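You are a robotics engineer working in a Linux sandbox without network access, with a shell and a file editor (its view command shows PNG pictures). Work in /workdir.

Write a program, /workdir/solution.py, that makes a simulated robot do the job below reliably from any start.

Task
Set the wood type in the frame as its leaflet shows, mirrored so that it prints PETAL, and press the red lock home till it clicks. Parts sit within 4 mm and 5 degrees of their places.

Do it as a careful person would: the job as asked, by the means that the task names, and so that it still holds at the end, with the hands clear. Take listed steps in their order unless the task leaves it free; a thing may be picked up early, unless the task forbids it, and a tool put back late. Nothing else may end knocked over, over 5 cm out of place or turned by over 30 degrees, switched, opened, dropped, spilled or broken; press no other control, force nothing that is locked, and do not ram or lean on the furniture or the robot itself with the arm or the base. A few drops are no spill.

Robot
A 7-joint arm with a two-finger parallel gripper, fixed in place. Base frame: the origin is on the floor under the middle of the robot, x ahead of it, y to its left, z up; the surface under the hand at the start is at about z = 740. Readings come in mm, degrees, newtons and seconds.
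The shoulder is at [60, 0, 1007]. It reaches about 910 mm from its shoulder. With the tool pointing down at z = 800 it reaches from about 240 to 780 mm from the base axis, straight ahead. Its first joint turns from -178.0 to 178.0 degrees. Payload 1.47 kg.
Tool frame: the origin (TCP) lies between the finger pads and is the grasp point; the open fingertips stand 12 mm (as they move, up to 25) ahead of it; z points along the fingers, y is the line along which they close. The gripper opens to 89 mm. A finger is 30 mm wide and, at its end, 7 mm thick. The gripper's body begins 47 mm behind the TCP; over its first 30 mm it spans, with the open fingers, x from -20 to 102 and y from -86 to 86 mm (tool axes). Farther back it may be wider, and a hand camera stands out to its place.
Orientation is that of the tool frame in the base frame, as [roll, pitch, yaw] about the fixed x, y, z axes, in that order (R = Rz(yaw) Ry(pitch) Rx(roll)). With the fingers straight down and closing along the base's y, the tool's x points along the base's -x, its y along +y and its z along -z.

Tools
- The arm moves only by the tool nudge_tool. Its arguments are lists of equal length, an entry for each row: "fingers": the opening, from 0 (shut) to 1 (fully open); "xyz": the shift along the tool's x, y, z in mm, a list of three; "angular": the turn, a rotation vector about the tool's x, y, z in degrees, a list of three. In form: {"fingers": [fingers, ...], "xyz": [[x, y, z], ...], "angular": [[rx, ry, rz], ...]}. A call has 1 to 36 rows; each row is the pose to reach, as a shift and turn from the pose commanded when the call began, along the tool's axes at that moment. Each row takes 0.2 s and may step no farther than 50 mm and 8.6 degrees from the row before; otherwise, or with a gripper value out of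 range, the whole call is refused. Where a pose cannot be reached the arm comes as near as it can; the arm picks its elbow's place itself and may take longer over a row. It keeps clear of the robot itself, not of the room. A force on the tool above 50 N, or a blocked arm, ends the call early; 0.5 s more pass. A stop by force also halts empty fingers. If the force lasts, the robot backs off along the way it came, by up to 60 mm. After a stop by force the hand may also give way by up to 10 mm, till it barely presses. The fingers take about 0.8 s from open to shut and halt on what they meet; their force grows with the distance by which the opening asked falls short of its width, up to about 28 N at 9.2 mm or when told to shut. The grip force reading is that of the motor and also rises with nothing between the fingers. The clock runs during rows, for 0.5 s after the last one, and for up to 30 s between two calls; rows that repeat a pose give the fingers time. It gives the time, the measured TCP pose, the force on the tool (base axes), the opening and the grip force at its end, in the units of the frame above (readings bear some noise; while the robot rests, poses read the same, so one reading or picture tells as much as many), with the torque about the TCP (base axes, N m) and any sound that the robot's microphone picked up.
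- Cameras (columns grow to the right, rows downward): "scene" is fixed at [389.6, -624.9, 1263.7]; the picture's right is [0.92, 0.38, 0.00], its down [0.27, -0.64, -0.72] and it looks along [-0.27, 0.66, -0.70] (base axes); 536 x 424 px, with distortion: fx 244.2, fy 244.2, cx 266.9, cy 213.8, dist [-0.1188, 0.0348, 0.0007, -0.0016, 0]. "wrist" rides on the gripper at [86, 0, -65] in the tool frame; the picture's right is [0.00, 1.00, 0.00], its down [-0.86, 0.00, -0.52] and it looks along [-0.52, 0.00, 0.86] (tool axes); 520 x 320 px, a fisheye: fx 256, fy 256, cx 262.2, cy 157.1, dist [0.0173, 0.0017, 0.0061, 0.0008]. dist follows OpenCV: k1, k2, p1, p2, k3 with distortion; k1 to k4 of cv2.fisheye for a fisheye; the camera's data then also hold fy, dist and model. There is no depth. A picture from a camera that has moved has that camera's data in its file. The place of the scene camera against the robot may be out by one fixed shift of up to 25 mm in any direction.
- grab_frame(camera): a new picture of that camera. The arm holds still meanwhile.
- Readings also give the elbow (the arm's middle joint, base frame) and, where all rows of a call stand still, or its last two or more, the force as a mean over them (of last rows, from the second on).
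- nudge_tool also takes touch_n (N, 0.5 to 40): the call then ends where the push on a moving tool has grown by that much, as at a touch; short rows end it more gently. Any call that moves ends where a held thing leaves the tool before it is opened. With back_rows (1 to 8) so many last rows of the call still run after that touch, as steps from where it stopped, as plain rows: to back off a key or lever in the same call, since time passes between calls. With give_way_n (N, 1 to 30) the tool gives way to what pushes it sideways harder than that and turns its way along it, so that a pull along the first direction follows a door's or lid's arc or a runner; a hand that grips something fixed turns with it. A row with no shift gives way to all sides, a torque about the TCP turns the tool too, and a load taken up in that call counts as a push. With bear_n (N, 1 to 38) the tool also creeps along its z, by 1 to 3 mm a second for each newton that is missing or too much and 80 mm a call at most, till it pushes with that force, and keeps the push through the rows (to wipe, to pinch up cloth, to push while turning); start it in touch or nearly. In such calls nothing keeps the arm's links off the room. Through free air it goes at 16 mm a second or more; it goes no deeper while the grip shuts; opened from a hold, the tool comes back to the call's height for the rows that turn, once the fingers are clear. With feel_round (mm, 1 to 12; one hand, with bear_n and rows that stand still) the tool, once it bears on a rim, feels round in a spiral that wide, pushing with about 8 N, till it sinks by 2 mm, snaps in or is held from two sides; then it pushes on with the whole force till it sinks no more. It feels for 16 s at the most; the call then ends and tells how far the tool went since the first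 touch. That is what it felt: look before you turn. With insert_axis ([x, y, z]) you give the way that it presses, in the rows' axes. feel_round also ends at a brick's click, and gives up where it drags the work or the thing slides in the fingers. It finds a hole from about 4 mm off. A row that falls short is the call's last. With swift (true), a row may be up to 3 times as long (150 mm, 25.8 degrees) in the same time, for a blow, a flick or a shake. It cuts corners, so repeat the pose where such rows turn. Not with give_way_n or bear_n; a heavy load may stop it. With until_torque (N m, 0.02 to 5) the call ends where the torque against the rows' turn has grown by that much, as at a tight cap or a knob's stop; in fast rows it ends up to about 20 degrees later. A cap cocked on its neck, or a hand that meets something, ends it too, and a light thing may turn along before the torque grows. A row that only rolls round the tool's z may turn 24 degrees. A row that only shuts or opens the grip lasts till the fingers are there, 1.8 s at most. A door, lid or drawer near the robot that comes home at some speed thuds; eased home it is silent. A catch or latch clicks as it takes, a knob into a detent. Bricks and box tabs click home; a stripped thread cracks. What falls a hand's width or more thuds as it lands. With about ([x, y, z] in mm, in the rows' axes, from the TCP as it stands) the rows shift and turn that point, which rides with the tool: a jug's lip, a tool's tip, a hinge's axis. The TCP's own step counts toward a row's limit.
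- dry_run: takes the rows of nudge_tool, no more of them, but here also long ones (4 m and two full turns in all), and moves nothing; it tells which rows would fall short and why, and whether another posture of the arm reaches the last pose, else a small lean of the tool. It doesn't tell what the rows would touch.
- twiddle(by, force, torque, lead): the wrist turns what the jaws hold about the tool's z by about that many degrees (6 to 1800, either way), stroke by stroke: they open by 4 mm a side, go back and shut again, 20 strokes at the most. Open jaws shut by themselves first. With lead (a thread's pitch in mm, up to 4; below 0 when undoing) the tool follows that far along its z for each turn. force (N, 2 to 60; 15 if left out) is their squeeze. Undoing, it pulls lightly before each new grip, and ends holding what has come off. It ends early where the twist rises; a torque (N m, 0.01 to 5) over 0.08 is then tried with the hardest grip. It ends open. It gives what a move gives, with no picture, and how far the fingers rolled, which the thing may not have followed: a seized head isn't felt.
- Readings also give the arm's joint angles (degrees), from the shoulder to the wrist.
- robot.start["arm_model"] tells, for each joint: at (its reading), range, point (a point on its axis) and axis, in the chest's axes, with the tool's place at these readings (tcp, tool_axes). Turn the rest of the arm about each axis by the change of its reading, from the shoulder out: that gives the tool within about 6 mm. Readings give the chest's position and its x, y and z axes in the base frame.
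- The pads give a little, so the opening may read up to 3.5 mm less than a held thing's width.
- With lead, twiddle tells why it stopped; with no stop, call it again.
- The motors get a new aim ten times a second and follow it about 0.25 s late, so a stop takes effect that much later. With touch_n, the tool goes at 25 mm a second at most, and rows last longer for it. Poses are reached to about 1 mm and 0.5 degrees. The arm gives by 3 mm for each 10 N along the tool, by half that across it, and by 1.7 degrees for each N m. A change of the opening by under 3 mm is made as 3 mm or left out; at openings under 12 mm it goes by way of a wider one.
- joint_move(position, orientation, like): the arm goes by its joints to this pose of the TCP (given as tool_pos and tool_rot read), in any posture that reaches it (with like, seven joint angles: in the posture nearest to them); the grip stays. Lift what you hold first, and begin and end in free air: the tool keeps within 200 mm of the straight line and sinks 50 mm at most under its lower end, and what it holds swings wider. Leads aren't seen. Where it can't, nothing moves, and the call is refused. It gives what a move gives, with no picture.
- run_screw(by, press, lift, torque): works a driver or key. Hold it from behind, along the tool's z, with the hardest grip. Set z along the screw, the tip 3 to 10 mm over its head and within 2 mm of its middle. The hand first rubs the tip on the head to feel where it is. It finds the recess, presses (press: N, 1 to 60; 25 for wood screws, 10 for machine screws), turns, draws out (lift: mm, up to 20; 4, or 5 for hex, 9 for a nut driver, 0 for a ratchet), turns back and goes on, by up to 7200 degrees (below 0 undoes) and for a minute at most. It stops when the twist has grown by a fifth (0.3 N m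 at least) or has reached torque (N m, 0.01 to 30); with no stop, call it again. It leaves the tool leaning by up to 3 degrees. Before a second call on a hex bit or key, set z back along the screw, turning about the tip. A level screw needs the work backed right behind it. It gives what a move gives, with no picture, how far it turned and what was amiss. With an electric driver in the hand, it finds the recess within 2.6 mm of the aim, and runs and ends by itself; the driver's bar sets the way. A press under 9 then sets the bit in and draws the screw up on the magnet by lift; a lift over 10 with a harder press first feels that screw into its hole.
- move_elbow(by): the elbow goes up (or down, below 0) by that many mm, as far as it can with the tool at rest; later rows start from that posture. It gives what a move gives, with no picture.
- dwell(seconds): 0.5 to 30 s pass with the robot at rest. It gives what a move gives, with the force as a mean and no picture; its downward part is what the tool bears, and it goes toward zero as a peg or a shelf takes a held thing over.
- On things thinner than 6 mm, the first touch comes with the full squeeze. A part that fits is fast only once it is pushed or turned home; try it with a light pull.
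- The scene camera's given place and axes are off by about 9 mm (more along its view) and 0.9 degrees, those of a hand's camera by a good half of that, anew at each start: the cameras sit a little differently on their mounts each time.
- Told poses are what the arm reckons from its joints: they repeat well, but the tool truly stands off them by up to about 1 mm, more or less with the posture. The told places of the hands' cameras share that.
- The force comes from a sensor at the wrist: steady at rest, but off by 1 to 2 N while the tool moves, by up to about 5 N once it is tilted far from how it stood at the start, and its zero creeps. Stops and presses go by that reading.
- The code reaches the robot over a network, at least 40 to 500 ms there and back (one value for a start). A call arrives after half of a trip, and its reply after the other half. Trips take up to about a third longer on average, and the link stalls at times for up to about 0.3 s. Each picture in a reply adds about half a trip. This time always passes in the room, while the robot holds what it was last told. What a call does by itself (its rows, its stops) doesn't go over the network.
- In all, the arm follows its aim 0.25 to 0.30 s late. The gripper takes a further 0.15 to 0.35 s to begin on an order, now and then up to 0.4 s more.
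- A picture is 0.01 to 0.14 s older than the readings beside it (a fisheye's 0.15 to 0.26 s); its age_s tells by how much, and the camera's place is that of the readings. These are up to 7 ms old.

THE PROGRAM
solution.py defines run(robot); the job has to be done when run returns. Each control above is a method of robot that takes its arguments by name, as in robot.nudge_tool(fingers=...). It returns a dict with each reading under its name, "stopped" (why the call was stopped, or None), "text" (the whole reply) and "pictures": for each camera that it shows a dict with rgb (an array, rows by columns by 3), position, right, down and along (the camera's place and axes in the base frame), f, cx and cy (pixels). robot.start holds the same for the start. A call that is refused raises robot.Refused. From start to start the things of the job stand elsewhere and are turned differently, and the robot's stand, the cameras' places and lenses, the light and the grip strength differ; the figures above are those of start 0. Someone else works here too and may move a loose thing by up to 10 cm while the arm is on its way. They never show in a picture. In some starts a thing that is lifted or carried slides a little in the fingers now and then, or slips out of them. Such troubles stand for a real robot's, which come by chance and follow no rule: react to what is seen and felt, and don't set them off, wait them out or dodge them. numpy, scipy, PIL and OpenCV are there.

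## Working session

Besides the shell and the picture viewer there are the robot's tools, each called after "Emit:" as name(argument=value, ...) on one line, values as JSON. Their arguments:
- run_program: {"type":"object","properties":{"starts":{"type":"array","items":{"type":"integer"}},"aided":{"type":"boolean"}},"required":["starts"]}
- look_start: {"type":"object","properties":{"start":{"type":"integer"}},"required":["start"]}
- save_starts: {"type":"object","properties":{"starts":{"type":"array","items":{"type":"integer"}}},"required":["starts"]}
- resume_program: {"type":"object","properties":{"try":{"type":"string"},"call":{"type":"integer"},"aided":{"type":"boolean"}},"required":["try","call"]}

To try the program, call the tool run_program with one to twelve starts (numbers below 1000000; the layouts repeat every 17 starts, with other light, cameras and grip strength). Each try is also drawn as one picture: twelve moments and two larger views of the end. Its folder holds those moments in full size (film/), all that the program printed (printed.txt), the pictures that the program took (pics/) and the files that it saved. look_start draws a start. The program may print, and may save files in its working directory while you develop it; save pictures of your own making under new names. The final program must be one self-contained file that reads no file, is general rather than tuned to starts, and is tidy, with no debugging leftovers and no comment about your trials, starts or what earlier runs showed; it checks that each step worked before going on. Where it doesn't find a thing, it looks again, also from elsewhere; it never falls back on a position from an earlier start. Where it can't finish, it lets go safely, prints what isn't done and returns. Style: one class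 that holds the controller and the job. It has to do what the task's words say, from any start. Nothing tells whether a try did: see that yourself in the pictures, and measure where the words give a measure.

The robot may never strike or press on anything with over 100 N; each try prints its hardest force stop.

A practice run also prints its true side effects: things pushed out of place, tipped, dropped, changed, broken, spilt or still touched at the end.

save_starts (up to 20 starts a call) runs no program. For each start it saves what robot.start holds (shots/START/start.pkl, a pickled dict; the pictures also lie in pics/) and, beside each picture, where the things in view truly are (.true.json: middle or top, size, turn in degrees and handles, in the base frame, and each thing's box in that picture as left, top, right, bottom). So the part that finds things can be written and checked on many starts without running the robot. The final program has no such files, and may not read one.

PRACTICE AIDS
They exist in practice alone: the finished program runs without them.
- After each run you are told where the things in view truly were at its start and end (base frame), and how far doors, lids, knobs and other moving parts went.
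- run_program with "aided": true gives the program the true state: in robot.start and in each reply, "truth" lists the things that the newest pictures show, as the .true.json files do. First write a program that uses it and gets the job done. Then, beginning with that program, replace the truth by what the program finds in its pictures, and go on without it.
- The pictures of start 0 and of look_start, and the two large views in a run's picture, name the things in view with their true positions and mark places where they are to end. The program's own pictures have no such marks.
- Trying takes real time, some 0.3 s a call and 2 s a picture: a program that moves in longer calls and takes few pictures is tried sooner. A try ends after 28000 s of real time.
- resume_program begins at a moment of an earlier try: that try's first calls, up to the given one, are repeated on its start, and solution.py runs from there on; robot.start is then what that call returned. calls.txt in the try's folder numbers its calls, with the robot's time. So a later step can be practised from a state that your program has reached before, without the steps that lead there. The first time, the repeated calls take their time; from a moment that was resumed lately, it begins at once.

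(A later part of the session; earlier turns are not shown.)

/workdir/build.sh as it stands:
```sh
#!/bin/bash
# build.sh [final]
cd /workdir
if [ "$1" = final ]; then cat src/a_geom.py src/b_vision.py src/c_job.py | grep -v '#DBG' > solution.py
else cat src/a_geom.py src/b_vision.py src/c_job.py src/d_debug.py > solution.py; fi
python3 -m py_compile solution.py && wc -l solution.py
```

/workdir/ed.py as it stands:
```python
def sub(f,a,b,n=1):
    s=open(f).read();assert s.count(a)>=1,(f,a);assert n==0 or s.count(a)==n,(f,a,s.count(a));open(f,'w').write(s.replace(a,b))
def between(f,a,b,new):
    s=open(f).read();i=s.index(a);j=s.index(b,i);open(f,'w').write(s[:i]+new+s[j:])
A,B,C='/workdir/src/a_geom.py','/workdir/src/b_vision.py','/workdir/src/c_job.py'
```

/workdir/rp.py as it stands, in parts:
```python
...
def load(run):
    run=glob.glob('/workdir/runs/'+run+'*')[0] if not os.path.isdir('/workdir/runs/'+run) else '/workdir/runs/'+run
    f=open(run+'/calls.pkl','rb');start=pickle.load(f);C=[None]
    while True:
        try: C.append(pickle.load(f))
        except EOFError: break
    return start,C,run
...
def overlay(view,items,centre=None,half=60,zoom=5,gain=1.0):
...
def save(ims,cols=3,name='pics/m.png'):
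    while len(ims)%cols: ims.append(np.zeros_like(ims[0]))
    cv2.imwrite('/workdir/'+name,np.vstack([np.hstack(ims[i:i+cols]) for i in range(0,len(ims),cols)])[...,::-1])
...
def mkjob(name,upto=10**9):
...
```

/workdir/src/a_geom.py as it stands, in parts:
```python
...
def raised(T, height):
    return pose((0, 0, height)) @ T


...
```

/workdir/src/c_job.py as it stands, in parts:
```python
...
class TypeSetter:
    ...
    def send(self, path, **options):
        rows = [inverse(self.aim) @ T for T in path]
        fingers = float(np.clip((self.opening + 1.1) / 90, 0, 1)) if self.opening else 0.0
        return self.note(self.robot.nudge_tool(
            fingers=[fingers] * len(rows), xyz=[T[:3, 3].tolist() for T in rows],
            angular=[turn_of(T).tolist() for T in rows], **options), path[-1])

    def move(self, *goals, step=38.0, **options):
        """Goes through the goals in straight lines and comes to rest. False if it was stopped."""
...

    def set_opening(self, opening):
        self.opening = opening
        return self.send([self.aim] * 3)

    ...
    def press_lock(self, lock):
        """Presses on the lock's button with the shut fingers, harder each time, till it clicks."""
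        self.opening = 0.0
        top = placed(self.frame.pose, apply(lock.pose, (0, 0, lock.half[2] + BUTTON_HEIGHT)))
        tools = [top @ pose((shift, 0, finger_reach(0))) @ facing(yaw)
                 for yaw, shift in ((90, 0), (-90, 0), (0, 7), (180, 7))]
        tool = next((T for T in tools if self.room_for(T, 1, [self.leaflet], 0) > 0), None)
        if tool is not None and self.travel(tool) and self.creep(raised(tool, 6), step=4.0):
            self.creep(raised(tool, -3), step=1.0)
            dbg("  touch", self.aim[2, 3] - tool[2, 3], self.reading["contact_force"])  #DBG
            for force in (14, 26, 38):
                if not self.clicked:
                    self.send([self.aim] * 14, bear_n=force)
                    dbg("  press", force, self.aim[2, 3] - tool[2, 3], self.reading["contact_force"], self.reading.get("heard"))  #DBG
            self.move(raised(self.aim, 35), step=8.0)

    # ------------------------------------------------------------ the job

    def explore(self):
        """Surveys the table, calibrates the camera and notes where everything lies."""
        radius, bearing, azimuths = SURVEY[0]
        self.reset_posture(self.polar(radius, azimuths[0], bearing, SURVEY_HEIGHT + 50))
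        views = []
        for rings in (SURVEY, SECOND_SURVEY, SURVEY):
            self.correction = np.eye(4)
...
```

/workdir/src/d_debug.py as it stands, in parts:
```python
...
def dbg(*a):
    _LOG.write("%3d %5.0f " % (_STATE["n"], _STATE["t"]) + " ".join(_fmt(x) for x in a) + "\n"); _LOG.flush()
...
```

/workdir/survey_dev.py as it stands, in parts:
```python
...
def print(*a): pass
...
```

View /workdir/runs/012_start37/film.png

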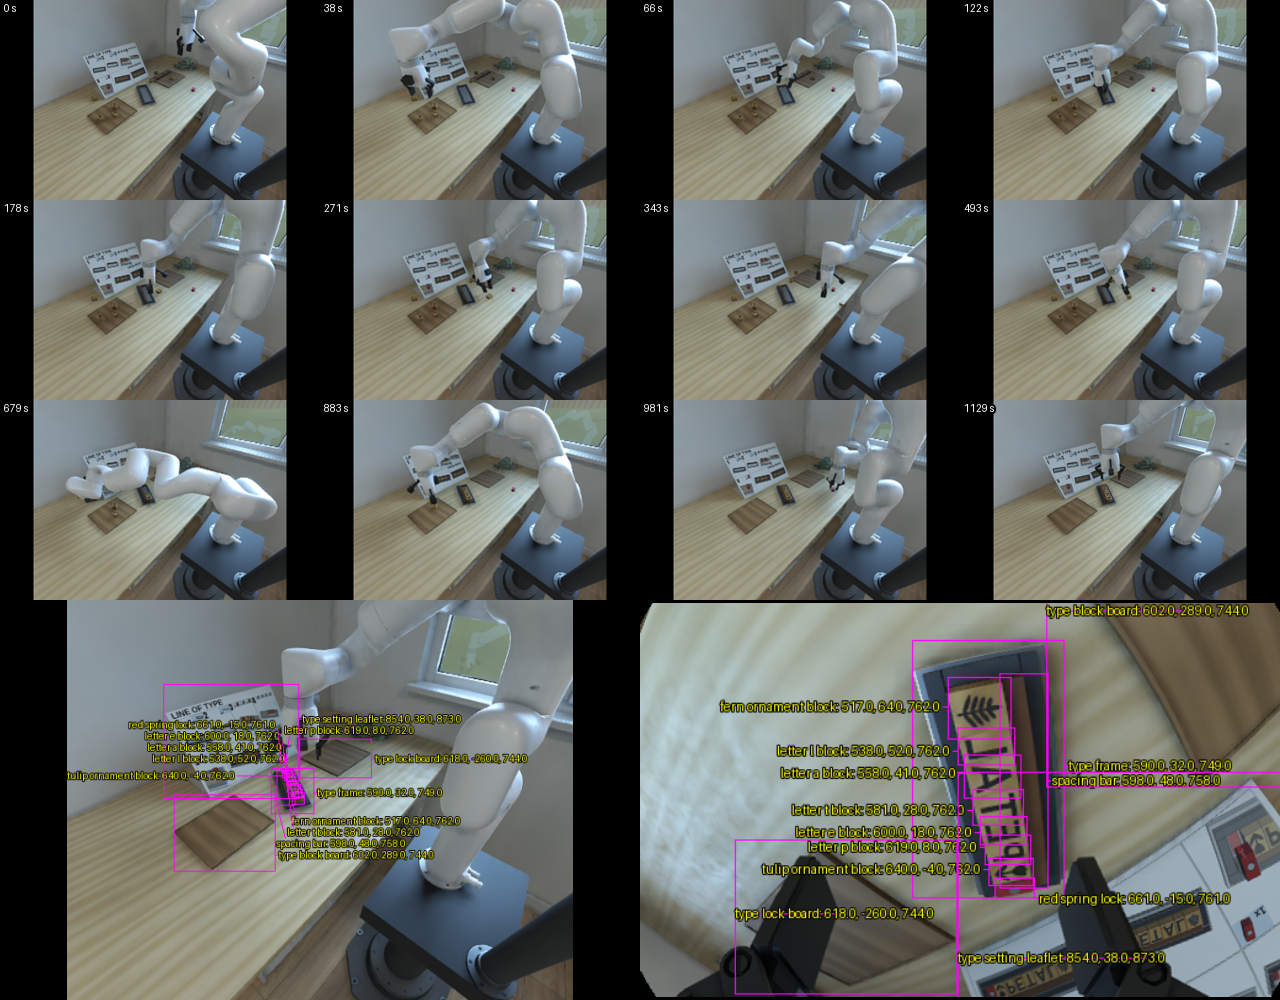

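```bash
cd /workdir; grep -h -E "press|touch " runs/012*/log.txt runs/011_start35/log.txt; sed -n '/^293/,/^309/p' runs/012_start37/log.txt | cut -c1-200; cat > t1.py <<'E'
from rp import *
s,C,run=load('012_start37')
for n in range(292,306):
    c=C[n]
    if c[0]!='grab_frame': r=c[2];print(n,c[0],len(c[1].get('xyz',[])),r['time_s'],r['tool_pos'],r['joint angles'],r['elbow'])
for name in ('012_start37','012_start38','011_start35'):
    s,C,run=load(name)
    E=np.array([c[2]['elbow'] for c in C[1:] if 'elbow' in c[2]]);print(name,E[np.argsort(E[:,2])[:4]])
E
python3 t1.py
```

```text
497  1102   touch -1.1248537608852303 [-0.1, 0.0, 0.6]
498  1105   press 14 -1.1248537608852303 [-4.4, 0.2, 14.8] None
499  1108   press 26 -1.3848537608852212 [-13.0, 0.9, 26.3] snap
366   833   touch -2.805241113864554 [-0.2, 0.3, 3.2]
367   837   press 14 -2.6829948449515086 [-6.8, -0.6, 15.0] None
368   840   press 26 -2.6251978298209906 [-12.2, -0.3, 26.1] None
369   844   press 38 -2.758960217716549 [-20.7, -2.3, 38.6] snap
432   956   touch -2.677425222183615 [-0.3, 0.3, 2.3]
433   959   press 14 -2.4816250766801886 [-6.1, 0.9, 15.2] None
434   963   press 26 -2.544984960277475 [-14.5, 2.5, 26.5] snap
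293   660 seen T 2 0.96 148 [805.8 302.3 753.3 | 0.4 -0.4 -28.9] up 2+1 tilt 0.5
293   660 PLAN T put [445.  -55.  751.7] w 34.0 open 48.0 lean 42 q [ 30.3  73.5   0.   42.1 -47.7  50.9  86. ] [  6.7   5.7   0.  151.9 -87.2  37.5 145.3]
297   676   refine [-0.2 0.3 0.0 | -0.0 0.0 -0.1]
299   681   grip T 34.0 34.0 23.0 [-0.1, -0.2, 0.4]
303   693   stop stopped in row 8: the force on the tool chang 1.2 0.2 [-0.3, 0.2, 0.3] 34.0
309   705 seen T 2 0.96 323 [445.1 -54.8 751.8 | 0.0 -0.3 -59.2] up 2+1 tilt 0.2
292 nudge_tool 11 660.3 [698.1, 255.6, 830.3] [15.8, 53.7, 10.9, 59.9, -9.6, 67.2, -130.9] [313.9, 82.1, 1138.9]
294 nudge_tool 35 672.2 [762.7, 297.7, 827.1] [43.1, 61.3, -24.2, 59.9, -16.1, 45.9, 49.0] [278.9, 175.8, 1106.0]
295 nudge_tool 6 674.0 [782.4, 316.0, 815.1] [45.5, 69.6, -31.1, 51.6, -13.1, 44.4, 75.3] [282.9, 188.0, 1067.0]
296 nudge_tool 5 675.6 [782.2, 315.9, 801.5] [45.3, 71.1, -31.1, 51.0, -13.1, 43.7, 76.0] [284.0, 188.0, 1059.9]
298 nudge_tool 12 678.8 [798.1, 307.7, 781.8] [41.4, 77.1, -30.4, 42.0, -12.2, 45.5, 74.9] [299.0, 175.9, 1028.1]
299 nudge_tool 3 680.6 [798.1, 307.7, 781.9] [41.4, 77.1, -30.4, 42.0, -12.2, 45.5, 74.9] [299.0, 175.9, 1028.1]
300 nudge_tool 6 682.4 [798.2, 307.2, 793.8] [41.7, 75.5, -30.3, 43.2, -12.3, 45.8, 74.4] [298.0, 177.2, 1035.9]
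301 nudge_tool 25 688.1 [440.1, -45.4, 829.0] [34.1, -4.9, -26.4, 154.0, -78.0, 41.2, 133.3] [91.0, -7.0, 1303.1]
302 nudge_tool 10 690.8 [440.2, -46.0, 790.1] [33.3, 4.2, -26.5, 152.4, -84.4, 36.2, 142.7] [129.9, 18.0, 1296.1]
303 nudge_tool 9 692.9 [440.6, -45.8, 781.9] [33.1, 6.3, -26.4, 151.8, -85.7, 35.3, 144.8] [139.0, 24.1, 1293.0]
304 nudge_tool 3 694.3 [440.6, -45.8, 781.9] [33.1, 6.3, -26.4, 151.8, -85.7, 35.3, 144.8] [139.0, 24.1, 1293.0]
305 nudge_tool 7 696.4 [431.5, -30.7, 800.9] [34.9, 0.6, -24.5, 154.1, -80.2, 39.4, 140.6] [114.0, 11.0, 1300.1]
012_start37 [[ 299.   175.9 1028.1]
 [ 299.   175.9 1028.1]
 [ 298.   177.2 1035.9]
 [ 284.   188.  1059.9]]
012_start38 [[ 327.   122.8 1053.9]
 [ 327.   122.8 1053.9]
 [ 325.9  121.9 1061. ]
 [ 321.   122.9 1080. ]]
011_start35 [[ 290.9  173.1 1080.1]
 [ 290.9  173.1 1080.1]
 [ 289.8  172.  1085.1]
 [ 285.   175.  1094. ]]
```

```bash
cd /workdir; sed -n 363,372p runs/012_start38/calls.txt | cut -c1-200; cat > solution.py <<'E'
def run(robot):
    print(robot.start["tool_pos"], robot.start["contact_force"])
    for force in (14, 20, 24, 27, 30, 33, 36, 38):
        r = robot.nudge_tool(fingers=[0.0]*14, xyz=[[0,0,0]]*14, angular=[[0,0,0]]*14, bear_n=force, give_way_n=3)
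        print(force, r["tool_pos"], r["tool_rot"], r["contact_force"], r.get("heard"), r["stopped"])
        if r.get("heard"): break
    r = robot.nudge_tool(fingers=[0.0]*5, xyz=[[0,0,-8*i] for i in range(1,6)], angular=[[0,0,0]]*5)
    print(r["tool_pos"], r["contact_force"])
E
```

```text
363 824.9 s grab_frame
364 828.8 s nudge_tool
365 830.3 s nudge_tool
366 833.2 s nudge_tool
367 836.8 s nudge_tool
368 840.3 s nudge_tool
369 843.8 s nudge_tool
370 846.0 s nudge_tool
371 849.5 s nudge_tool
372 849.7 s grab_frame
```

Emit:
resume_program(try="012_start38", call=366)

```text
start 38: the program ran to its end; ended at 849 s after 5 calls; force stops 0; side effects: none; picture: runs/013_start38/film.png
truly, at the start (base frame, mm): type frame middle [623.0, -22.0, 749.0], turned 78.0 degrees; fern ornament block middle [578.0, -283.0, 758.0], turned -77.0 degrees; letter l block middle [784.0, 268.0, 752.0], turned -33.0 degrees; letter a block middle [601.0, 305.0, 758.0], turned 31.0 degrees; letter t block middle [652.0, 411.0, 752.0], turned -106.0 degrees; letter e block middle [471.0, -132.0, 752.0], turned 41.0 degrees; letter p block middle [570.0, 225.0, 758.0], turned -90.0 degrees; tulip ornament block middle [642.0, 197.0, 758.0], turned 47.0 degrees; spacing bar middle [660.0, -295.0, 754.0], turned -90.0 degrees; red spring lock middle [445.0, -417.0, 749.0], turned -149.0 degrees; type block board middle [615.0, 225.0, 744.0], turned -90.0 degrees
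truly, at the end (base frame, mm): type frame middle [623.0, -22.0, 749.0], turned 78.0 degrees; fern ornament block middle [614.0, -102.0, 762.0], turned 78.0 degrees; letter l block middle [618.0, -78.0, 762.0], turned 78.0 degrees; letter a block middle [624.0, -55.0, 762.0], turned 78.0 degrees; letter t block middle [629.0, -30.0, 762.0], turned 78.0 degrees; letter e block middle [634.0, -8.0, 762.0], turned 78.0 degrees; letter p block middle [638.0, 13.0, 762.0], turned 77.0 degrees; tulip ornament block middle [642.0, 36.0, 762.0], turned 77.0 degrees; spacing bar middle [605.0, -19.0, 758.0], turned -102.0 degrees; red spring lock middle [647.0, 59.0, 761.0], turned 78.0 degrees; type block board middle [615.0, 225.0, 744.0], turned -90.0 degrees; type setting leaflet middle [858.0, -77.0, 873.0], turned -89.0 degrees; type lock board middle [615.0, -295.0, 744.0], turned -90.0 degrees
[647.5, 58.5, 797.5] [-0.2, 0.3, 3.2]
14 [647.6, 58.6, 797.4] [179.8, -0.1, -11.3] [-1.7, 0.4, 13.8] None None
20 [647.3, 58.7, 797.3] [179.9, -0.5, -11.3] [-0.9, 0.3, 18.9] None None
24 [647.2, 58.7, 797.2] [180.0, -0.7, -11.3] [-1.2, 0.5, 22.8] None None
27 [647.0, 58.7, 796.3] [180.0, 0.0, -11.3] [-1.3, -0.4, 27.4] snap None
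[640.7, 57.8, 816.5] [0.3, 0.1, 0.8]
```

```bash
cd /workdir; python3 - <<'E'
from ed import *
between(C,"            for force in (14, 26, 38):","    # ------------------------------------------------------------ the job",'''            for force in (14, 22, 30, 38):
                if not self.clicked:
                    self.bear(force)
            if not self.clicked:
                self.robot.nudge_tool(fingers=[0.0] * 4, xyz=[[0, 0, 2]] * 4, angular=[[0, 0, 0]] * 4)
            self.bear(2)
            self.move(raised(self.aim, 35), step=8.0)

''')
sub(C,'''                self.robot.nudge_tool(fingers=[0.0] * 4, xyz=[[0, 0, 2]] * 4, angular=[[0, 0, 0]] * 4)
''','''                self.send([raised(self.aim, -2)] * 4)
''')
sub(C,'''    def set_opening(self, opening):''','''    def bear(self, force):
        """Pushes along the fingers with a force, giving way sideways."""
        self.send([self.aim] * 14, bear_n=force, give_way_n=3)
        dbg("  press", force, self.reading["tool_pos"][2], self.reading["contact_force"], self.reading.get("heard"))  #DBG

    def set_opening(self, opening):''')
E
./build.sh
```

```text
1632 solution.py
```

Emit:
run_program(starts=[40,41,42,43])

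```text
start 40: the program ran to its end; ended at 1201 s after 542 calls; force stops 0; side effects: none; picture: runs/014_start40/film.png
truly, at the start (base frame, mm): type frame middle [666.0, -76.0, 749.0], turned 13.0 degrees; fern ornament block middle [711.0, -271.0, 758.0], turned -135.0 degrees; letter l block middle [636.0, 169.0, 759.0], turned -90.0 degrees; letter a block middle [780.0, 296.0, 758.0], turned 108.0 degrees; letter t block middle [563.0, 101.0, 752.0], turned 79.0 degrees; letter e block middle [716.0, 40.0, 752.0], turned -162.0 degrees; letter p block middle [670.0, 225.0, 758.0], turned -90.0 degrees; tulip ornament block middle [755.0, 190.0, 758.0], turned -90.0 degrees; spacing bar middle [760.0, -295.0, 754.0], turned -90.0 degrees; red spring lock middle [584.0, -288.0, 749.0], turned 118.0 degrees
truly, at the end (base frame, mm): type frame middle [666.0, -76.0, 749.0], turned 13.0 degrees; fern ornament block middle [590.0, -101.0, 762.0], turned 13.0 degrees; letter l block middle [614.0, -96.0, 762.0], turned 13.0 degrees; letter a block middle [636.0, -90.0, 762.0], turned 13.0 degrees; letter t block middle [661.0, -84.0, 762.0], turned 13.0 degrees; letter e block middle [683.0, -80.0, 762.0], turned 13.0 degrees; letter p block middle [703.0, -75.0, 762.0], turned 13.0 degrees; tulip ornament block middle [727.0, -70.0, 762.0], turned 13.0 degrees; spacing bar middle [662.0, -59.0, 758.0], turned 13.0 degrees; red spring lock middle [750.0, -65.0, 761.0], turned 13.0 degrees; type lock board middle [715.0, -295.0, 744.0], turned -90.0 degrees; type block board middle [715.0, 225.0, 744.0], turned -90.0 degrees; type setting leaflet middle [973.0, -38.0, 873.0], turned -85.0 degrees
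The line is set and locked.

start 41: the program ran to its end; ended at 810 s after 341 calls; force stops 0; side effects: none; picture: runs/014_start41/film.png
truly, at the start (base frame, mm): type frame middle [661.0, -82.0, 749.0], turned -85.0 degrees; fern ornament block middle [663.0, -329.0, 758.0], turned 30.0 degrees; letter l block middle [602.0, 214.0, 758.0], turned -10.0 degrees; letter a block middle [681.0, 220.0, 758.0], turned 175.0 degrees; letter t block middle [597.0, 321.0, 752.0], turned -140.0 degrees; letter e block middle [506.0, -155.0, 752.0], turned -113.0 degrees; letter p block middle [654.0, 157.0, 758.0], turned 60.0 degrees; tulip ornament block middle [711.0, 140.0, 758.0], turned -95.0 degrees; spacing bar middle [710.0, -345.0, 754.0], turned -90.0 degrees; red spring lock middle [540.0, -298.0, 749.0], turned 56.0 degrees
truly, at the end (base frame, mm): type frame middle [661.0, -82.0, 749.0], turned -85.0 degrees; fern ornament block middle [648.0, -3.0, 762.0], turned -85.0 degrees; letter l block middle [649.0, -28.0, 762.0], turned -85.0 degrees; letter a block middle [652.0, -51.0, 762.0], turned -85.0 degrees; letter t block middle [653.0, -76.0, 762.0], turned -85.0 degrees; letter e block middle [655.0, -98.0, 762.0], turned -85.0 degrees; letter p block middle [657.0, -120.0, 762.0], turned -85.0 degrees; tulip ornament block middle [659.0, -143.0, 762.0], turned -85.0 degrees; spacing bar middle [679.0, -81.0, 758.0], turned -85.0 degrees; red spring lock middle [661.0, -167.0, 761.0], turned 94.0 degrees; type block board middle [674.0, 179.0, 744.0], turned -95.0 degrees; type lock board middle [665.0, -345.0, 744.0], turned -90.0 degrees; type setting leaflet middle [898.0, -98.0, 873.0], turned -90.0 degrees
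The line is set and locked.

start 42: the program ran to its end; ended at 1090 s after 411 calls; force stops 0; side effects: none; picture: runs/014_start42/film.png
truly, at the start (base frame, mm): type frame middle [618.0, -18.0, 749.0], turned -155.0 degrees; fern ornament block middle [622.0, -277.0, 758.0], turned -10.0 degrees; letter l block middle [706.0, 163.0, 758.0], turned -104.0 degrees; letter a block middle [710.0, 294.0, 758.0], turned -68.0 degrees; letter t block middle [548.0, 199.0, 757.0], turned 127.0 degrees; letter e block middle [721.0, -142.0, 752.0], turned 137.0 degrees; letter p block middle [646.0, 216.0, 758.0], turned -5.0 degrees; tulip ornament block middle [701.0, 207.0, 758.0], turned -85.0 degrees; spacing bar middle [663.0, -298.0, 754.0], turned 88.0 degrees; red spring lock middle [629.0, -460.0, 749.0], turned 80.0 degrees
truly, at the end (base frame, mm): type frame middle [618.0, -18.0, 749.0], turned -155.0 degrees; fern ornament block middle [688.0, 22.0, 762.0], turned -155.0 degrees; letter l block middle [665.0, 12.0, 762.0], turned -155.0 degrees; letter a block middle [644.0, 2.0, 762.0], turned -155.0 degrees; letter t block middle [621.0, -8.0, 762.0], turned -155.0 degrees; letter e block middle [601.0, -18.0, 762.0], turned -155.0 degrees; letter p block middle [431.0, -116.0, 752.0], turned -169.0 degrees; tulip ornament block middle [408.0, -120.0, 752.0], turned -169.0 degrees; spacing bar middle [626.0, -34.0, 758.0], turned 25.0 degrees; red spring lock middle [629.0, -460.0, 749.0], turned 80.0 degrees; type block board middle [658.0, 238.0, 744.0], turned -85.0 degrees; type lock board middle [665.0, -295.0, 744.0], turned -90.0 degrees; type setting leaflet middle [920.0, -3.0, 873.0], turned -93.0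 degrees
Not done: the fingers can't get at the part bar. Still to set: bar, fern, L, A, T, E, P, tulip, lock; the lock isn't home.

start 43: the program ran to its end; ended at 563 s after 271 calls; force stops 0; side effects: none; picture: runs/014_start43/film.png
truly, at the start (base frame, mm): type frame middle [544.0, 14.0, 749.0], turned -75.0 degrees; fern ornament block middle [520.0, -245.0, 758.0], turned -90.0 degrees; letter l block middle [331.0, 216.0, 752.0], turned -7.0 degrees; letter a block middle [590.0, 357.0, 758.0], turned 83.0 degrees; letter t block middle [782.0, 257.0, 752.0], turned -147.0 degrees; letter e block middle [401.0, -70.0, 752.0], turned 152.0 degrees; letter p block middle [520.0, 275.0, 758.0], turned -90.0 degrees; tulip ornament block middle [571.0, 236.0, 758.0], turned 93.0 degrees; spacing bar middle [610.0, -245.0, 754.0], turned -90.0 degrees; red spring lock middle [611.0, -417.0, 749.0], turned 173.0 degrees; type block board middle [565.0, 275.0, 744.0], turned -90.0 degrees
truly, at the end (base frame, mm): type frame middle [480.0, 25.0, 749.0], turned -79.0 degrees; fern ornament block middle [458.0, 102.0, 762.0], turned -79.0 degrees; letter l block middle [462.0, 78.0, 762.0], turned -79.0 degrees; letter a block middle [467.0, 55.0, 762.0], turned -79.0 degrees; letter t block middle [782.0, 257.0, 752.0], turned -147.0 degrees; letter e block middle [401.0, -70.0, 752.0], turned 152.0 degrees; letter p block middle [520.0, 275.0, 758.0], turned -90.0 degrees; tulip ornament block middle [571.0, 236.0, 758.0], turned 93.0 degrees; spacing bar middle [498.0, 29.0, 758.0], turned -79.0 degrees; red spring lock middle [611.0, -417.0, 749.0], turned 173.0 degrees; type block board middle [565.0, 275.0,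 744.0], turned -90.0 degrees; type setting leaflet middle [822.0, -17.0, 873.0], turned -81.0 degrees; type lock board middle [565.0, -245.0, 744.0], turned -90.0 degrees
Not done: the fingers can't get at the part T. Still to set: T, E, P, tulip, lock; the lock isn't home.
```

```bash
cd /workdir; python3 sm.py 014; grep -n -B14 -A12 "REVIEW not in slot bar" runs/014_start42/log.txt | cut -c1-150 | head -90; tail -22 runs/014_start43/log.txt | cut -c1-170
```

```text
== 014_start40 The line is set and locked.
STOP@44:f/6.8 calib 0.76 unseen:A@46 
79 bar:put lean42 refine@85[-4.0 1.0 0.1 | -0.0 0.0 0.1] 
97 bar:set STOP@108:f/4.8 dn5.1[0.7 -5.  5.1] dn0.5[1. -5.6 1.4] 
124 fern:set dn0.5[4.9 0.1 1. ] 
147 L:set lean6 dn0.3[5.1 -0.  0.1] 
169 A:put lean30 STOP@176:left/265.9 LOST@176 A [674.5 35.3 829.7] ['stopped 
184 A:set dn0.4[4.4 0.2 0.9] 
206 T:set dn0.3[4.2 0.6 0.3] 
228 E:set dn0.5[5.1 0.3 1.2] 
254 P:set dn0.6[4.5 0.2 1.9] 
279 tulip:put lean15 STOP@286:left/309.0 LOST@286 tulip [712.7 55.2 825.2] ['stopped unseen:tulip@290 unseen:tulip@299 unseen:tulip@303 unseen:tulip@329 
338 tulip:put lean15 
360 tulip:put lean25 
380 tulip:put lean25 
396 tulip:set track@406 0.52[-0.2 -0.1 0.1 | 0.0 -0.0 0.1] dn0.4[4.7 0.2 0.8] 
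437 lock:put STOP@444:left/72.3 LOST@444 lock [ 507.3 -164.9 823.5] 
461 lock:put 
480 lock:put lean25 
495 lock:set track@505 0.77[-1.7 0.4 0.3 | 0.0 -0.0 -0.0] STOP@506:f/6.1 dn6.4[-0.5 0.4 6.4] STOP@511:f/4.9 dn5.2[-1.  0.4 5.2] STOP@516:f/4.4 dn4.6[-1.4 -0.5 4.6] lock(0.1,-1.1,2.6) press14 None press22 snap press2 None 
END 542 calls 1201 s
== 014_start41 The line is set and locked.
STOP@44:f/6.4 calib 0.81 
50 bar:put lean15 refine@53[-1.8 0.1 0.3 | 0.0 -0.0 -0.2] 
65 bar:set dn0.4[-0.1 -4.8 0.7] 
87 fern:set dn0.4[5. 0.5 0.7] 
112 L:set dn0.4[4.2 0.1 0.5] 
134 A:set dn0.3[4.8 0.4 0.4] 
159 T:set dn0.3[4.1 0.1 0.2] 
181 E:set dn0.2[4.7 0. -0.2] 
203 P:set dn0.4[4.5 0.5 0.8] 
228 tulip:set dn0.4[5. 0.2 0.7] 
268 lock:put 
288 lock:put lean25 
304 lock:set track@314 0.51[-0.7 0.3 0.3 | -0.0 -0.0 -0.0] dn0.6[-0.4 -0.2 1.5] lock(0.6,-0.2,1.7) STOP@324:f/1.8 press14 None press22 None press30 snap STOP@328:short/6.6 press2 None 
END 341 calls 810 s
== 014_start42 Not done: the fingers can't get at the part bar. Still to set: bar, fern, L, A, T, E, P, tulip, lock; the lock isn't home.
STOP@44:f/5.4 calib 0.93 
50 bar:set STOP@54:f/5.8 
59 bar:set STOP@63:f/5.8 
68 bar:set STOP@82:f/1.8 dn2.1[0. -5.1 2.1] 
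93 fern:set dn0.4[4.8 0.4 0.6] 
115 L:set dn0.3[4.7 0.4 0.4] 
137 A:put lean15 STOP@146:f/1.5 
152 A:set dn0.4[4.3 0.2 0.8] 
174 T:put lean15 
193 T:set dn0.4[4.5 0.6 0.6] 
215 E:set dn0.4[4.6 -0.3 0.9] 
237 P:set dn0.4[4.3 -0.2 0.9] 
262 tulip:set dn0.3[4.5 0.2 0.4] REVIEW@292 not in slot bar 0.83 bar(5.8,-0.4,0.5) REVIEW@308 not in slot bar 0.73 
312 tulip:put REVIEW@339 not in slot bar False 
347 P:put STOP@360:f/0.8 REVIEW@378 not in slot bar False 
382 E:none 
386 T:none 
390 A:none 
394 L:none 
398 fern:none 
398 bar:none 
402 E:none 
406 T:none 
410 A:none 
END 411 calls 1090 s
== 014_start43 Not done: the fingers can't get at the part T. Still to set: T, E, P, tulip, lock; the lock isn't home.
STOP@102:f/5.1 calib 0.89 
108 bar:set dn0.2[0.1 -5.2 0. ] 
130 fern:set dn0.3[4.7 0.8 0.4] 
152 L:set dn0.3[4.6 0.1 0.3] 
174 A:set STOP@181:left/1.6 LOST@181 A [465.4 47.1 830.9] ['stopped REVIEW@185 not in slot A False unseen:A@189 REVIEW@201 not in slot A False 
201 A:put lean21 
226 A:put lean25 
245 A:set STOP@259:f/0.6 dn0.5[4.3 0.7 0.5] 
270 T:none 
END 271 calls 563 s
133-265   584   refine [0.2 0.3 0.1 | -0.0 0.1 -0.2]
134-267   590   grip tulip 34.0 34.1 24.1 [0.1, -1.1, -0.5]
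135-270   595   held 0.92 147 [0.1 -0.1 -0.3 | 0.0 -0.7 0.1]
136-270   595   track 0.77 191 [-0.7 -0.3 0.2 | 0.0 -0.1 0.1]
137-272   599   held 0.93 148 [-0.1 -0.0 -0.1 | 0.0 -0.1 0.0]
138-272   599   track 0.67 119 [-0.1 0.2 0.3 | -0.0 -0.0 -0.2]
139-273   603   down 0.3 [4.5 0.2 0.4] [-0.2, -1.3, -0.5]
140-274   606   slid [0.3 0.2 0.2] [-2.1, -1.6, -0.1]
141-280   617   track 0.78 487 [-0.1 -0.2 -0.3 | -0.1 -0.2 0.1]
142-280   617   offset P [0.3 -0.2 0.4 | -0.5 1.0 0.3]
143-280   617   offset tulip [0.4 0.4 0.3 | -0.4 0.4 -0.1]
144-288   638   elbow [-35.9, 32.1, 39.2, 105.2, -25.5, 51.5, -118.2]
145-292   643   track 0.87 917 [0.5 0.3 -0.2 | 0.1 0.0 -0.0]
146-292   643   offset bar [-0.2 -0.6 0.9 | -4.9 0.1 0.0]
147:292   643 REVIEW not in slot bar 0.83
148-292   643   offset fern [-0.7 0.2 0.3 | -0.3 0.1 0.1]
149-292   643   offset L [-0.5 -0.2 0.4 | -0.2 0.0 -0.0]
150-292   643   offset A [-0.4 -0.2 0.5 | 0.1 -0.1 -0.3]
151-292   643   offset T [-0.5 -0.2 0.5 | 0.3 0.6 -0.3]
152-292   643   offset E [-0.3 0.1 0.6 | -0.3 1.1 -0.3]
153-292   643   offset P [0.3 0.1 0.5 | 0.1 0.2 0.4]
154-292   643   offset tulip [0.2 0.6 0.6 | -0.1 0.2 -0.1]
155-296   650 seen bar 2 0.87 187 [620.9 -35.1 755.9 | 1.1 0.2 25.1] up 2+1 tilt 1.1
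156-304   671   elbow [36.9, 36.6, -47.6, 103.6, 32.8, 54.4, 113.9]
157-308   676   track 0.8 834 [-0.1 -0.0 -0.2 | -0.0 -0.1 0.0]
158-308   676   offset bar [5.8 -0.4 0.5 | -2.5 0.1 -0.0]
159:308   676 REVIEW not in slot bar 0.73
160-312   684 seen tulip 2 0.88 244 [559.8 -35.5 761.3 | 0.6 0.6 -155.0] up 2+1 tilt 0.6
161-312   684 PLAN tulip put [480.   80.  751.1] w 34.0 open 48.0 lean 0 q [ -4.1  21.2   0.  121.2   0.   37.5 150.9] [ 10.8  11.9   0.  137.8   0.  
162-315   698   refine [0.0 0.1 0.3 | 0.0 0.1 0.1]
163-317   704   grip tulip 34.0 34.1 25.4 [0.0, -1.3, -0.5]
164-327   726 seen bar 2 0.71 195 [618.6 -34.9 757.5 | 3.7 0.3 24.8] up 2+1 tilt 3.6
165-335   747   elbow [-42.1, 34.7, 44.7, 104.3, -30.2, 53.4, -115.2]
166-339   752   track 0.79 958 [0.1 -0.1 -0.2 | -0.0 -0.1 -0.0]
167:339   752 REVIEW not in slot bar False
168-343   759 seen P 2 0.96 171 [498.5 95.3 752.0 | 0.3 0.1 -140.2] up 2+1 tilt 0.3
169-347   767 seen P 2 0.92 290 [498.8 95.3 751.6 | 0.9 0.4 -139.8] up 2+1 tilt 0.7
170-347   767 PLAN P put [ 430.  -115.   751.1] w 34.0 open 48.0 lean 0 q [ 12.3  15.4   0.  133.2   0.   31.4 152.1] [-17.3   6.5   0.  146.2   0.   
171-351   780   refine [0.3 -0.2 -0.0 | 0.0 -0.1 0.2]
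172-353   786   grip P 34.0 34.1 25.2 [-0.2, -0.7, -0.9]
173-355   791   elbow [23.2, -1.4, -40.5, 144.7, -2.0, 36.6, 153.6]
174-360   801   stop stopped in row 9: the force on the tool chang 0.8 0.1 [0.0, -1.0, -0.6] 34.1
175-366   813 seen bar 2 0.72 199 [618.2 -35.3 758.0 | 3.3 -0.1 24.7] up 2+1 tilt 3.3
176-372   829   elbow [-36.8, 31.9, 37.9, 104.9, -24.6, 51.5, -29.0]
177-378   839   track 0.77 972 [-0.2 -0.1 -0.1 | -0.1 -0.1 0.0]
178:378   839 REVIEW not in slot bar False
179-382   846 seen E 2 0.9 266 [600.5 -16.0 761.7 | -0.4 0.4 -154.7] up 2+1 tilt 0.4
180-382   846 PLAN E none
181-386   880 seen T 2 0.93 236 [620.6 -6.5 761.2 | 2.2 -0.0 -155.0] up 2+1 tilt 1.6
182-386   880 PLAN T none
183-390   908 seen A 2 0.93 284 [643.4 4.2 761.5 | -1.3 0.8 -156.0] up 2+1 tilt 1.1
184-390   908 PLAN A none
185-394   936 seen L 2 0.89 196 [664.4 14.0 761.5 | -0.5 1.6 -154.7] up 2+1 tilt 1.2
186-394   936 PLAN L none
187-398   969 seen fern 2 0.91 286 [686.6 23.4 761.2 | -2.4 -0.6 -154.8] up 2+1 tilt 1.8
188-398   969 PLAN fern none
189-398   969 PLAN bar none
190-402  1007 seen E 2 0.94 268 [600.4 -16.1 761.5 | -0.6 0.5 -155.2] up 2+1 tilt 0.6
226   450 PLAN A put [435.  480.  751.5] w 27.0 open 41.0 lean 25 q [43.7 38.   0.  97.2 34.9 47.1 72.5] [ 74.4  61.2   0.   72.7 -59.9  84.7 136.5]
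230   465   refine [0.4 0.8 0.4 | -0.2 -0.4 -0.0]
232   470   grip A 27.0 26.9 22.7 [-0.6, -0.1, 0.6]
234   476   elbow [106.8, 69.4, -51.8, 78.1, -14.9, 68.5, 113.7]
245   498 seen A 2 0.93 395 [436.2 479.4 752.0 | -0.1 -0.3 56.1] up 2+1 tilt 0.3
245   498 PLAN A set w 34.0 open 48.0 lean 0 q [51.9 39.9  0.  91.6 -0.  48.5 -4.2] 
246   502   elbow [22.8, 44.3, 38.0, 89.5, -30.9, 57.2, 14.2]
251   508   refine [0.3 0.2 0.3 | -0.1 -0.0 0.3]
253   512   grip A 34.0 34.0 24.0 [-0.9, -0.6, 0.2]
256   519   held 0.9 166 [-0.0 0.1 -0.3 | -0.1 -0.6 0.1]
256   519   track 0.93 117 [-0.0 0.4 0.6 | 0.0 -0.0 0.0]
258   522   held 0.84 155 [-0.0 -0.0 -0.1 | -0.1 0.2 -0.1]
258   522   track 0.87 102 [0.3 -0.3 0.5 | 0.0 -0.1 -0.1]
259   526   stop stopped in row 15: the force on the tool chan 0.6 0.2 [-0.6, 0.0, 0.3] 34.0
259   526   down 0.5 [4.3 0.7 0.5] [-0.6, 0.0, 0.3]
260   528   slid [ 0.5 -0.   0.8] [-0.6, -0.6, 0.2]
266   539   track 0.81 484 [0.3 -0.1 0.1 | -0.0 0.0 -0.1]
266   539   offset L [-0.7 -0.2 0.3 | -0.8 0.4 0.1]
266   539   offset A [-0.3 -0.4 0.1 | -1.3 0.1 0.0]
270   548 seen T 2 0.9 313 [781.7 257.9 751.2 | -1.0 0.0 -147.3] up 2+1 tilt 0.7
270   548 PLAN T none
271   563 END cpu 46
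```

```bash
cd /workdir; sed -n '/^495/,$p' runs/014_start40/log.txt | cut -c1-150 | head -32; cat > t1.py <<'E'
from rp import *
ims=[]
for name,ns in (('014_start40',(505,510)),('012_start38',(356,))):
  F=pickle.load(open('runs/'+name+'/fits.pkl','rb'))
  for n in ns:
    job=mkjob(name,n-3)
    v=job.V(n)[0];f=[f for f in F if f[0]==n][0]
    c=f[2][:3,3]
    ims.append(overlay(v,[],c,half=85,zoom=3,gain=1.6));ims.append(overlay(v,[(job.P['lock'],f[2],(0,255,0)),(job.frame,job.frame.pose,(255,255,0))],c,half=85,zoom=3,gain=1.6))
save(ims[::2]+ims[1::2],cols=3)
E
python3 t1.py
```

```text
495  1100 seen lock 2 0.89 170 [455.3 -114.7 750.2 | -0.8 -1.0 -94.9] up 2+1 tilt 1.2
495  1100 PLAN lock set w 34.0 open 48.0 lean 0 q [-15.2   9.1   0.  141.4  -0.   29.4  79.7] 
498  1106   refine [-0.2 -0.2 0.2 | 0.0 -0.3 0.2]
500  1111   grip lock 34.0 34.1 24.9 [-0.3, 0.3, -0.1]
503  1117   held 0.87 72 [0.6 0.2 -0.0 | 0.0 -2.4 -0.0]
503  1117   track 0.71 94 [-0.9 -0.6 -0.2 | -0.0 0.0 -0.1]
505  1120   held 0.71 59 [0.6 0.1 0.5 | -0.0 -1.3 0.0]
505  1120   track 0.77 45 [-1.7 0.4 0.3 | 0.0 -0.0 -0.0]
506  1123   stop stopped in row 11: the force on the tool chan 6.1 0.5 [-1.0, -0.1, -0.6] 34.1
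506  1123   down 6.4 [-0.5  0.4  6.4] [-1.0, -0.1, -0.6]
508  1125   held 0.91 75 [-0.5 -0.1 -0.2 | 0.0 0.9 -0.1]
508  1125   track 0.67 81 [-0.7 -0.2 0.0 | -0.0 0.0 0.1]
510  1128   held 0.7 58 [0.3 0.0 0.1 | -0.1 -0.7 -0.0]
510  1128   track 0.77 44 [-0.0 0.2 0.0 | 0.0 -0.0 -0.1]
511  1132   stop stopped in row 13: the force on the tool chan 4.9 0.4 [-0.8, -0.1, -1.0] 34.1
511  1132   down 5.2 [-1.   0.4  5.2] [-0.8, -0.1, -1.0]
513  1133   held 0.89 74 [-0.4 -0.0 -0.2 | 0.0 0.8 0.0]
513  1133   track 0.55 72 [-0.8 -0.0 0.0 | -0.0 0.0 0.1]
515  1136   held 0.72 60 [0.2 0.0 0.1 | -0.0 -0.5 0.0]
515  1136   track 0.71 41 [-0.1 -0.1 0.2 | 0.0 -0.0 -0.1]
516  1140   stop stopped in row 12: the force on the tool chan 4.4 0.1 [-0.9, -0.3, -0.9] 34.1
516  1140   down 4.6 [-1.4 -0.5  4.6] [-0.9, -0.3, -0.9]
522  1151   track 0.6 250 [-1.0 -0.2 -0.6 | -0.0 0.0 0.1]
522  1151   offset tulip [0.5 0.2 0.5 | -0.2 0.2 -0.1]
522  1151   offset lock [0.1 -1.1 2.6 | -2.2 -0.2 2.1]
525  1159   touch -2.717902485986883 [-0.2, 0.1, 1.5]
526  1163   press 14 797.7 [-2.8, 0.9, 13.9] None
527  1166   press 22 796.7 [-2.9, 0.3, 22.2] snap
528  1170   press 2 796.7 [1.8, 0.2, 2.2] None
537  1192   elbow [-38.3, 42.8, 40.5, 89.6, -30.9, 59.3, -116.8]
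541  1197   track 0.58 540 [0.8 0.4 -0.5 | -0.1 0.0 -0.0]
541  1197   offset bar [-0.6 0.1 -0.0 | -0.9 0.0 0.1]
```

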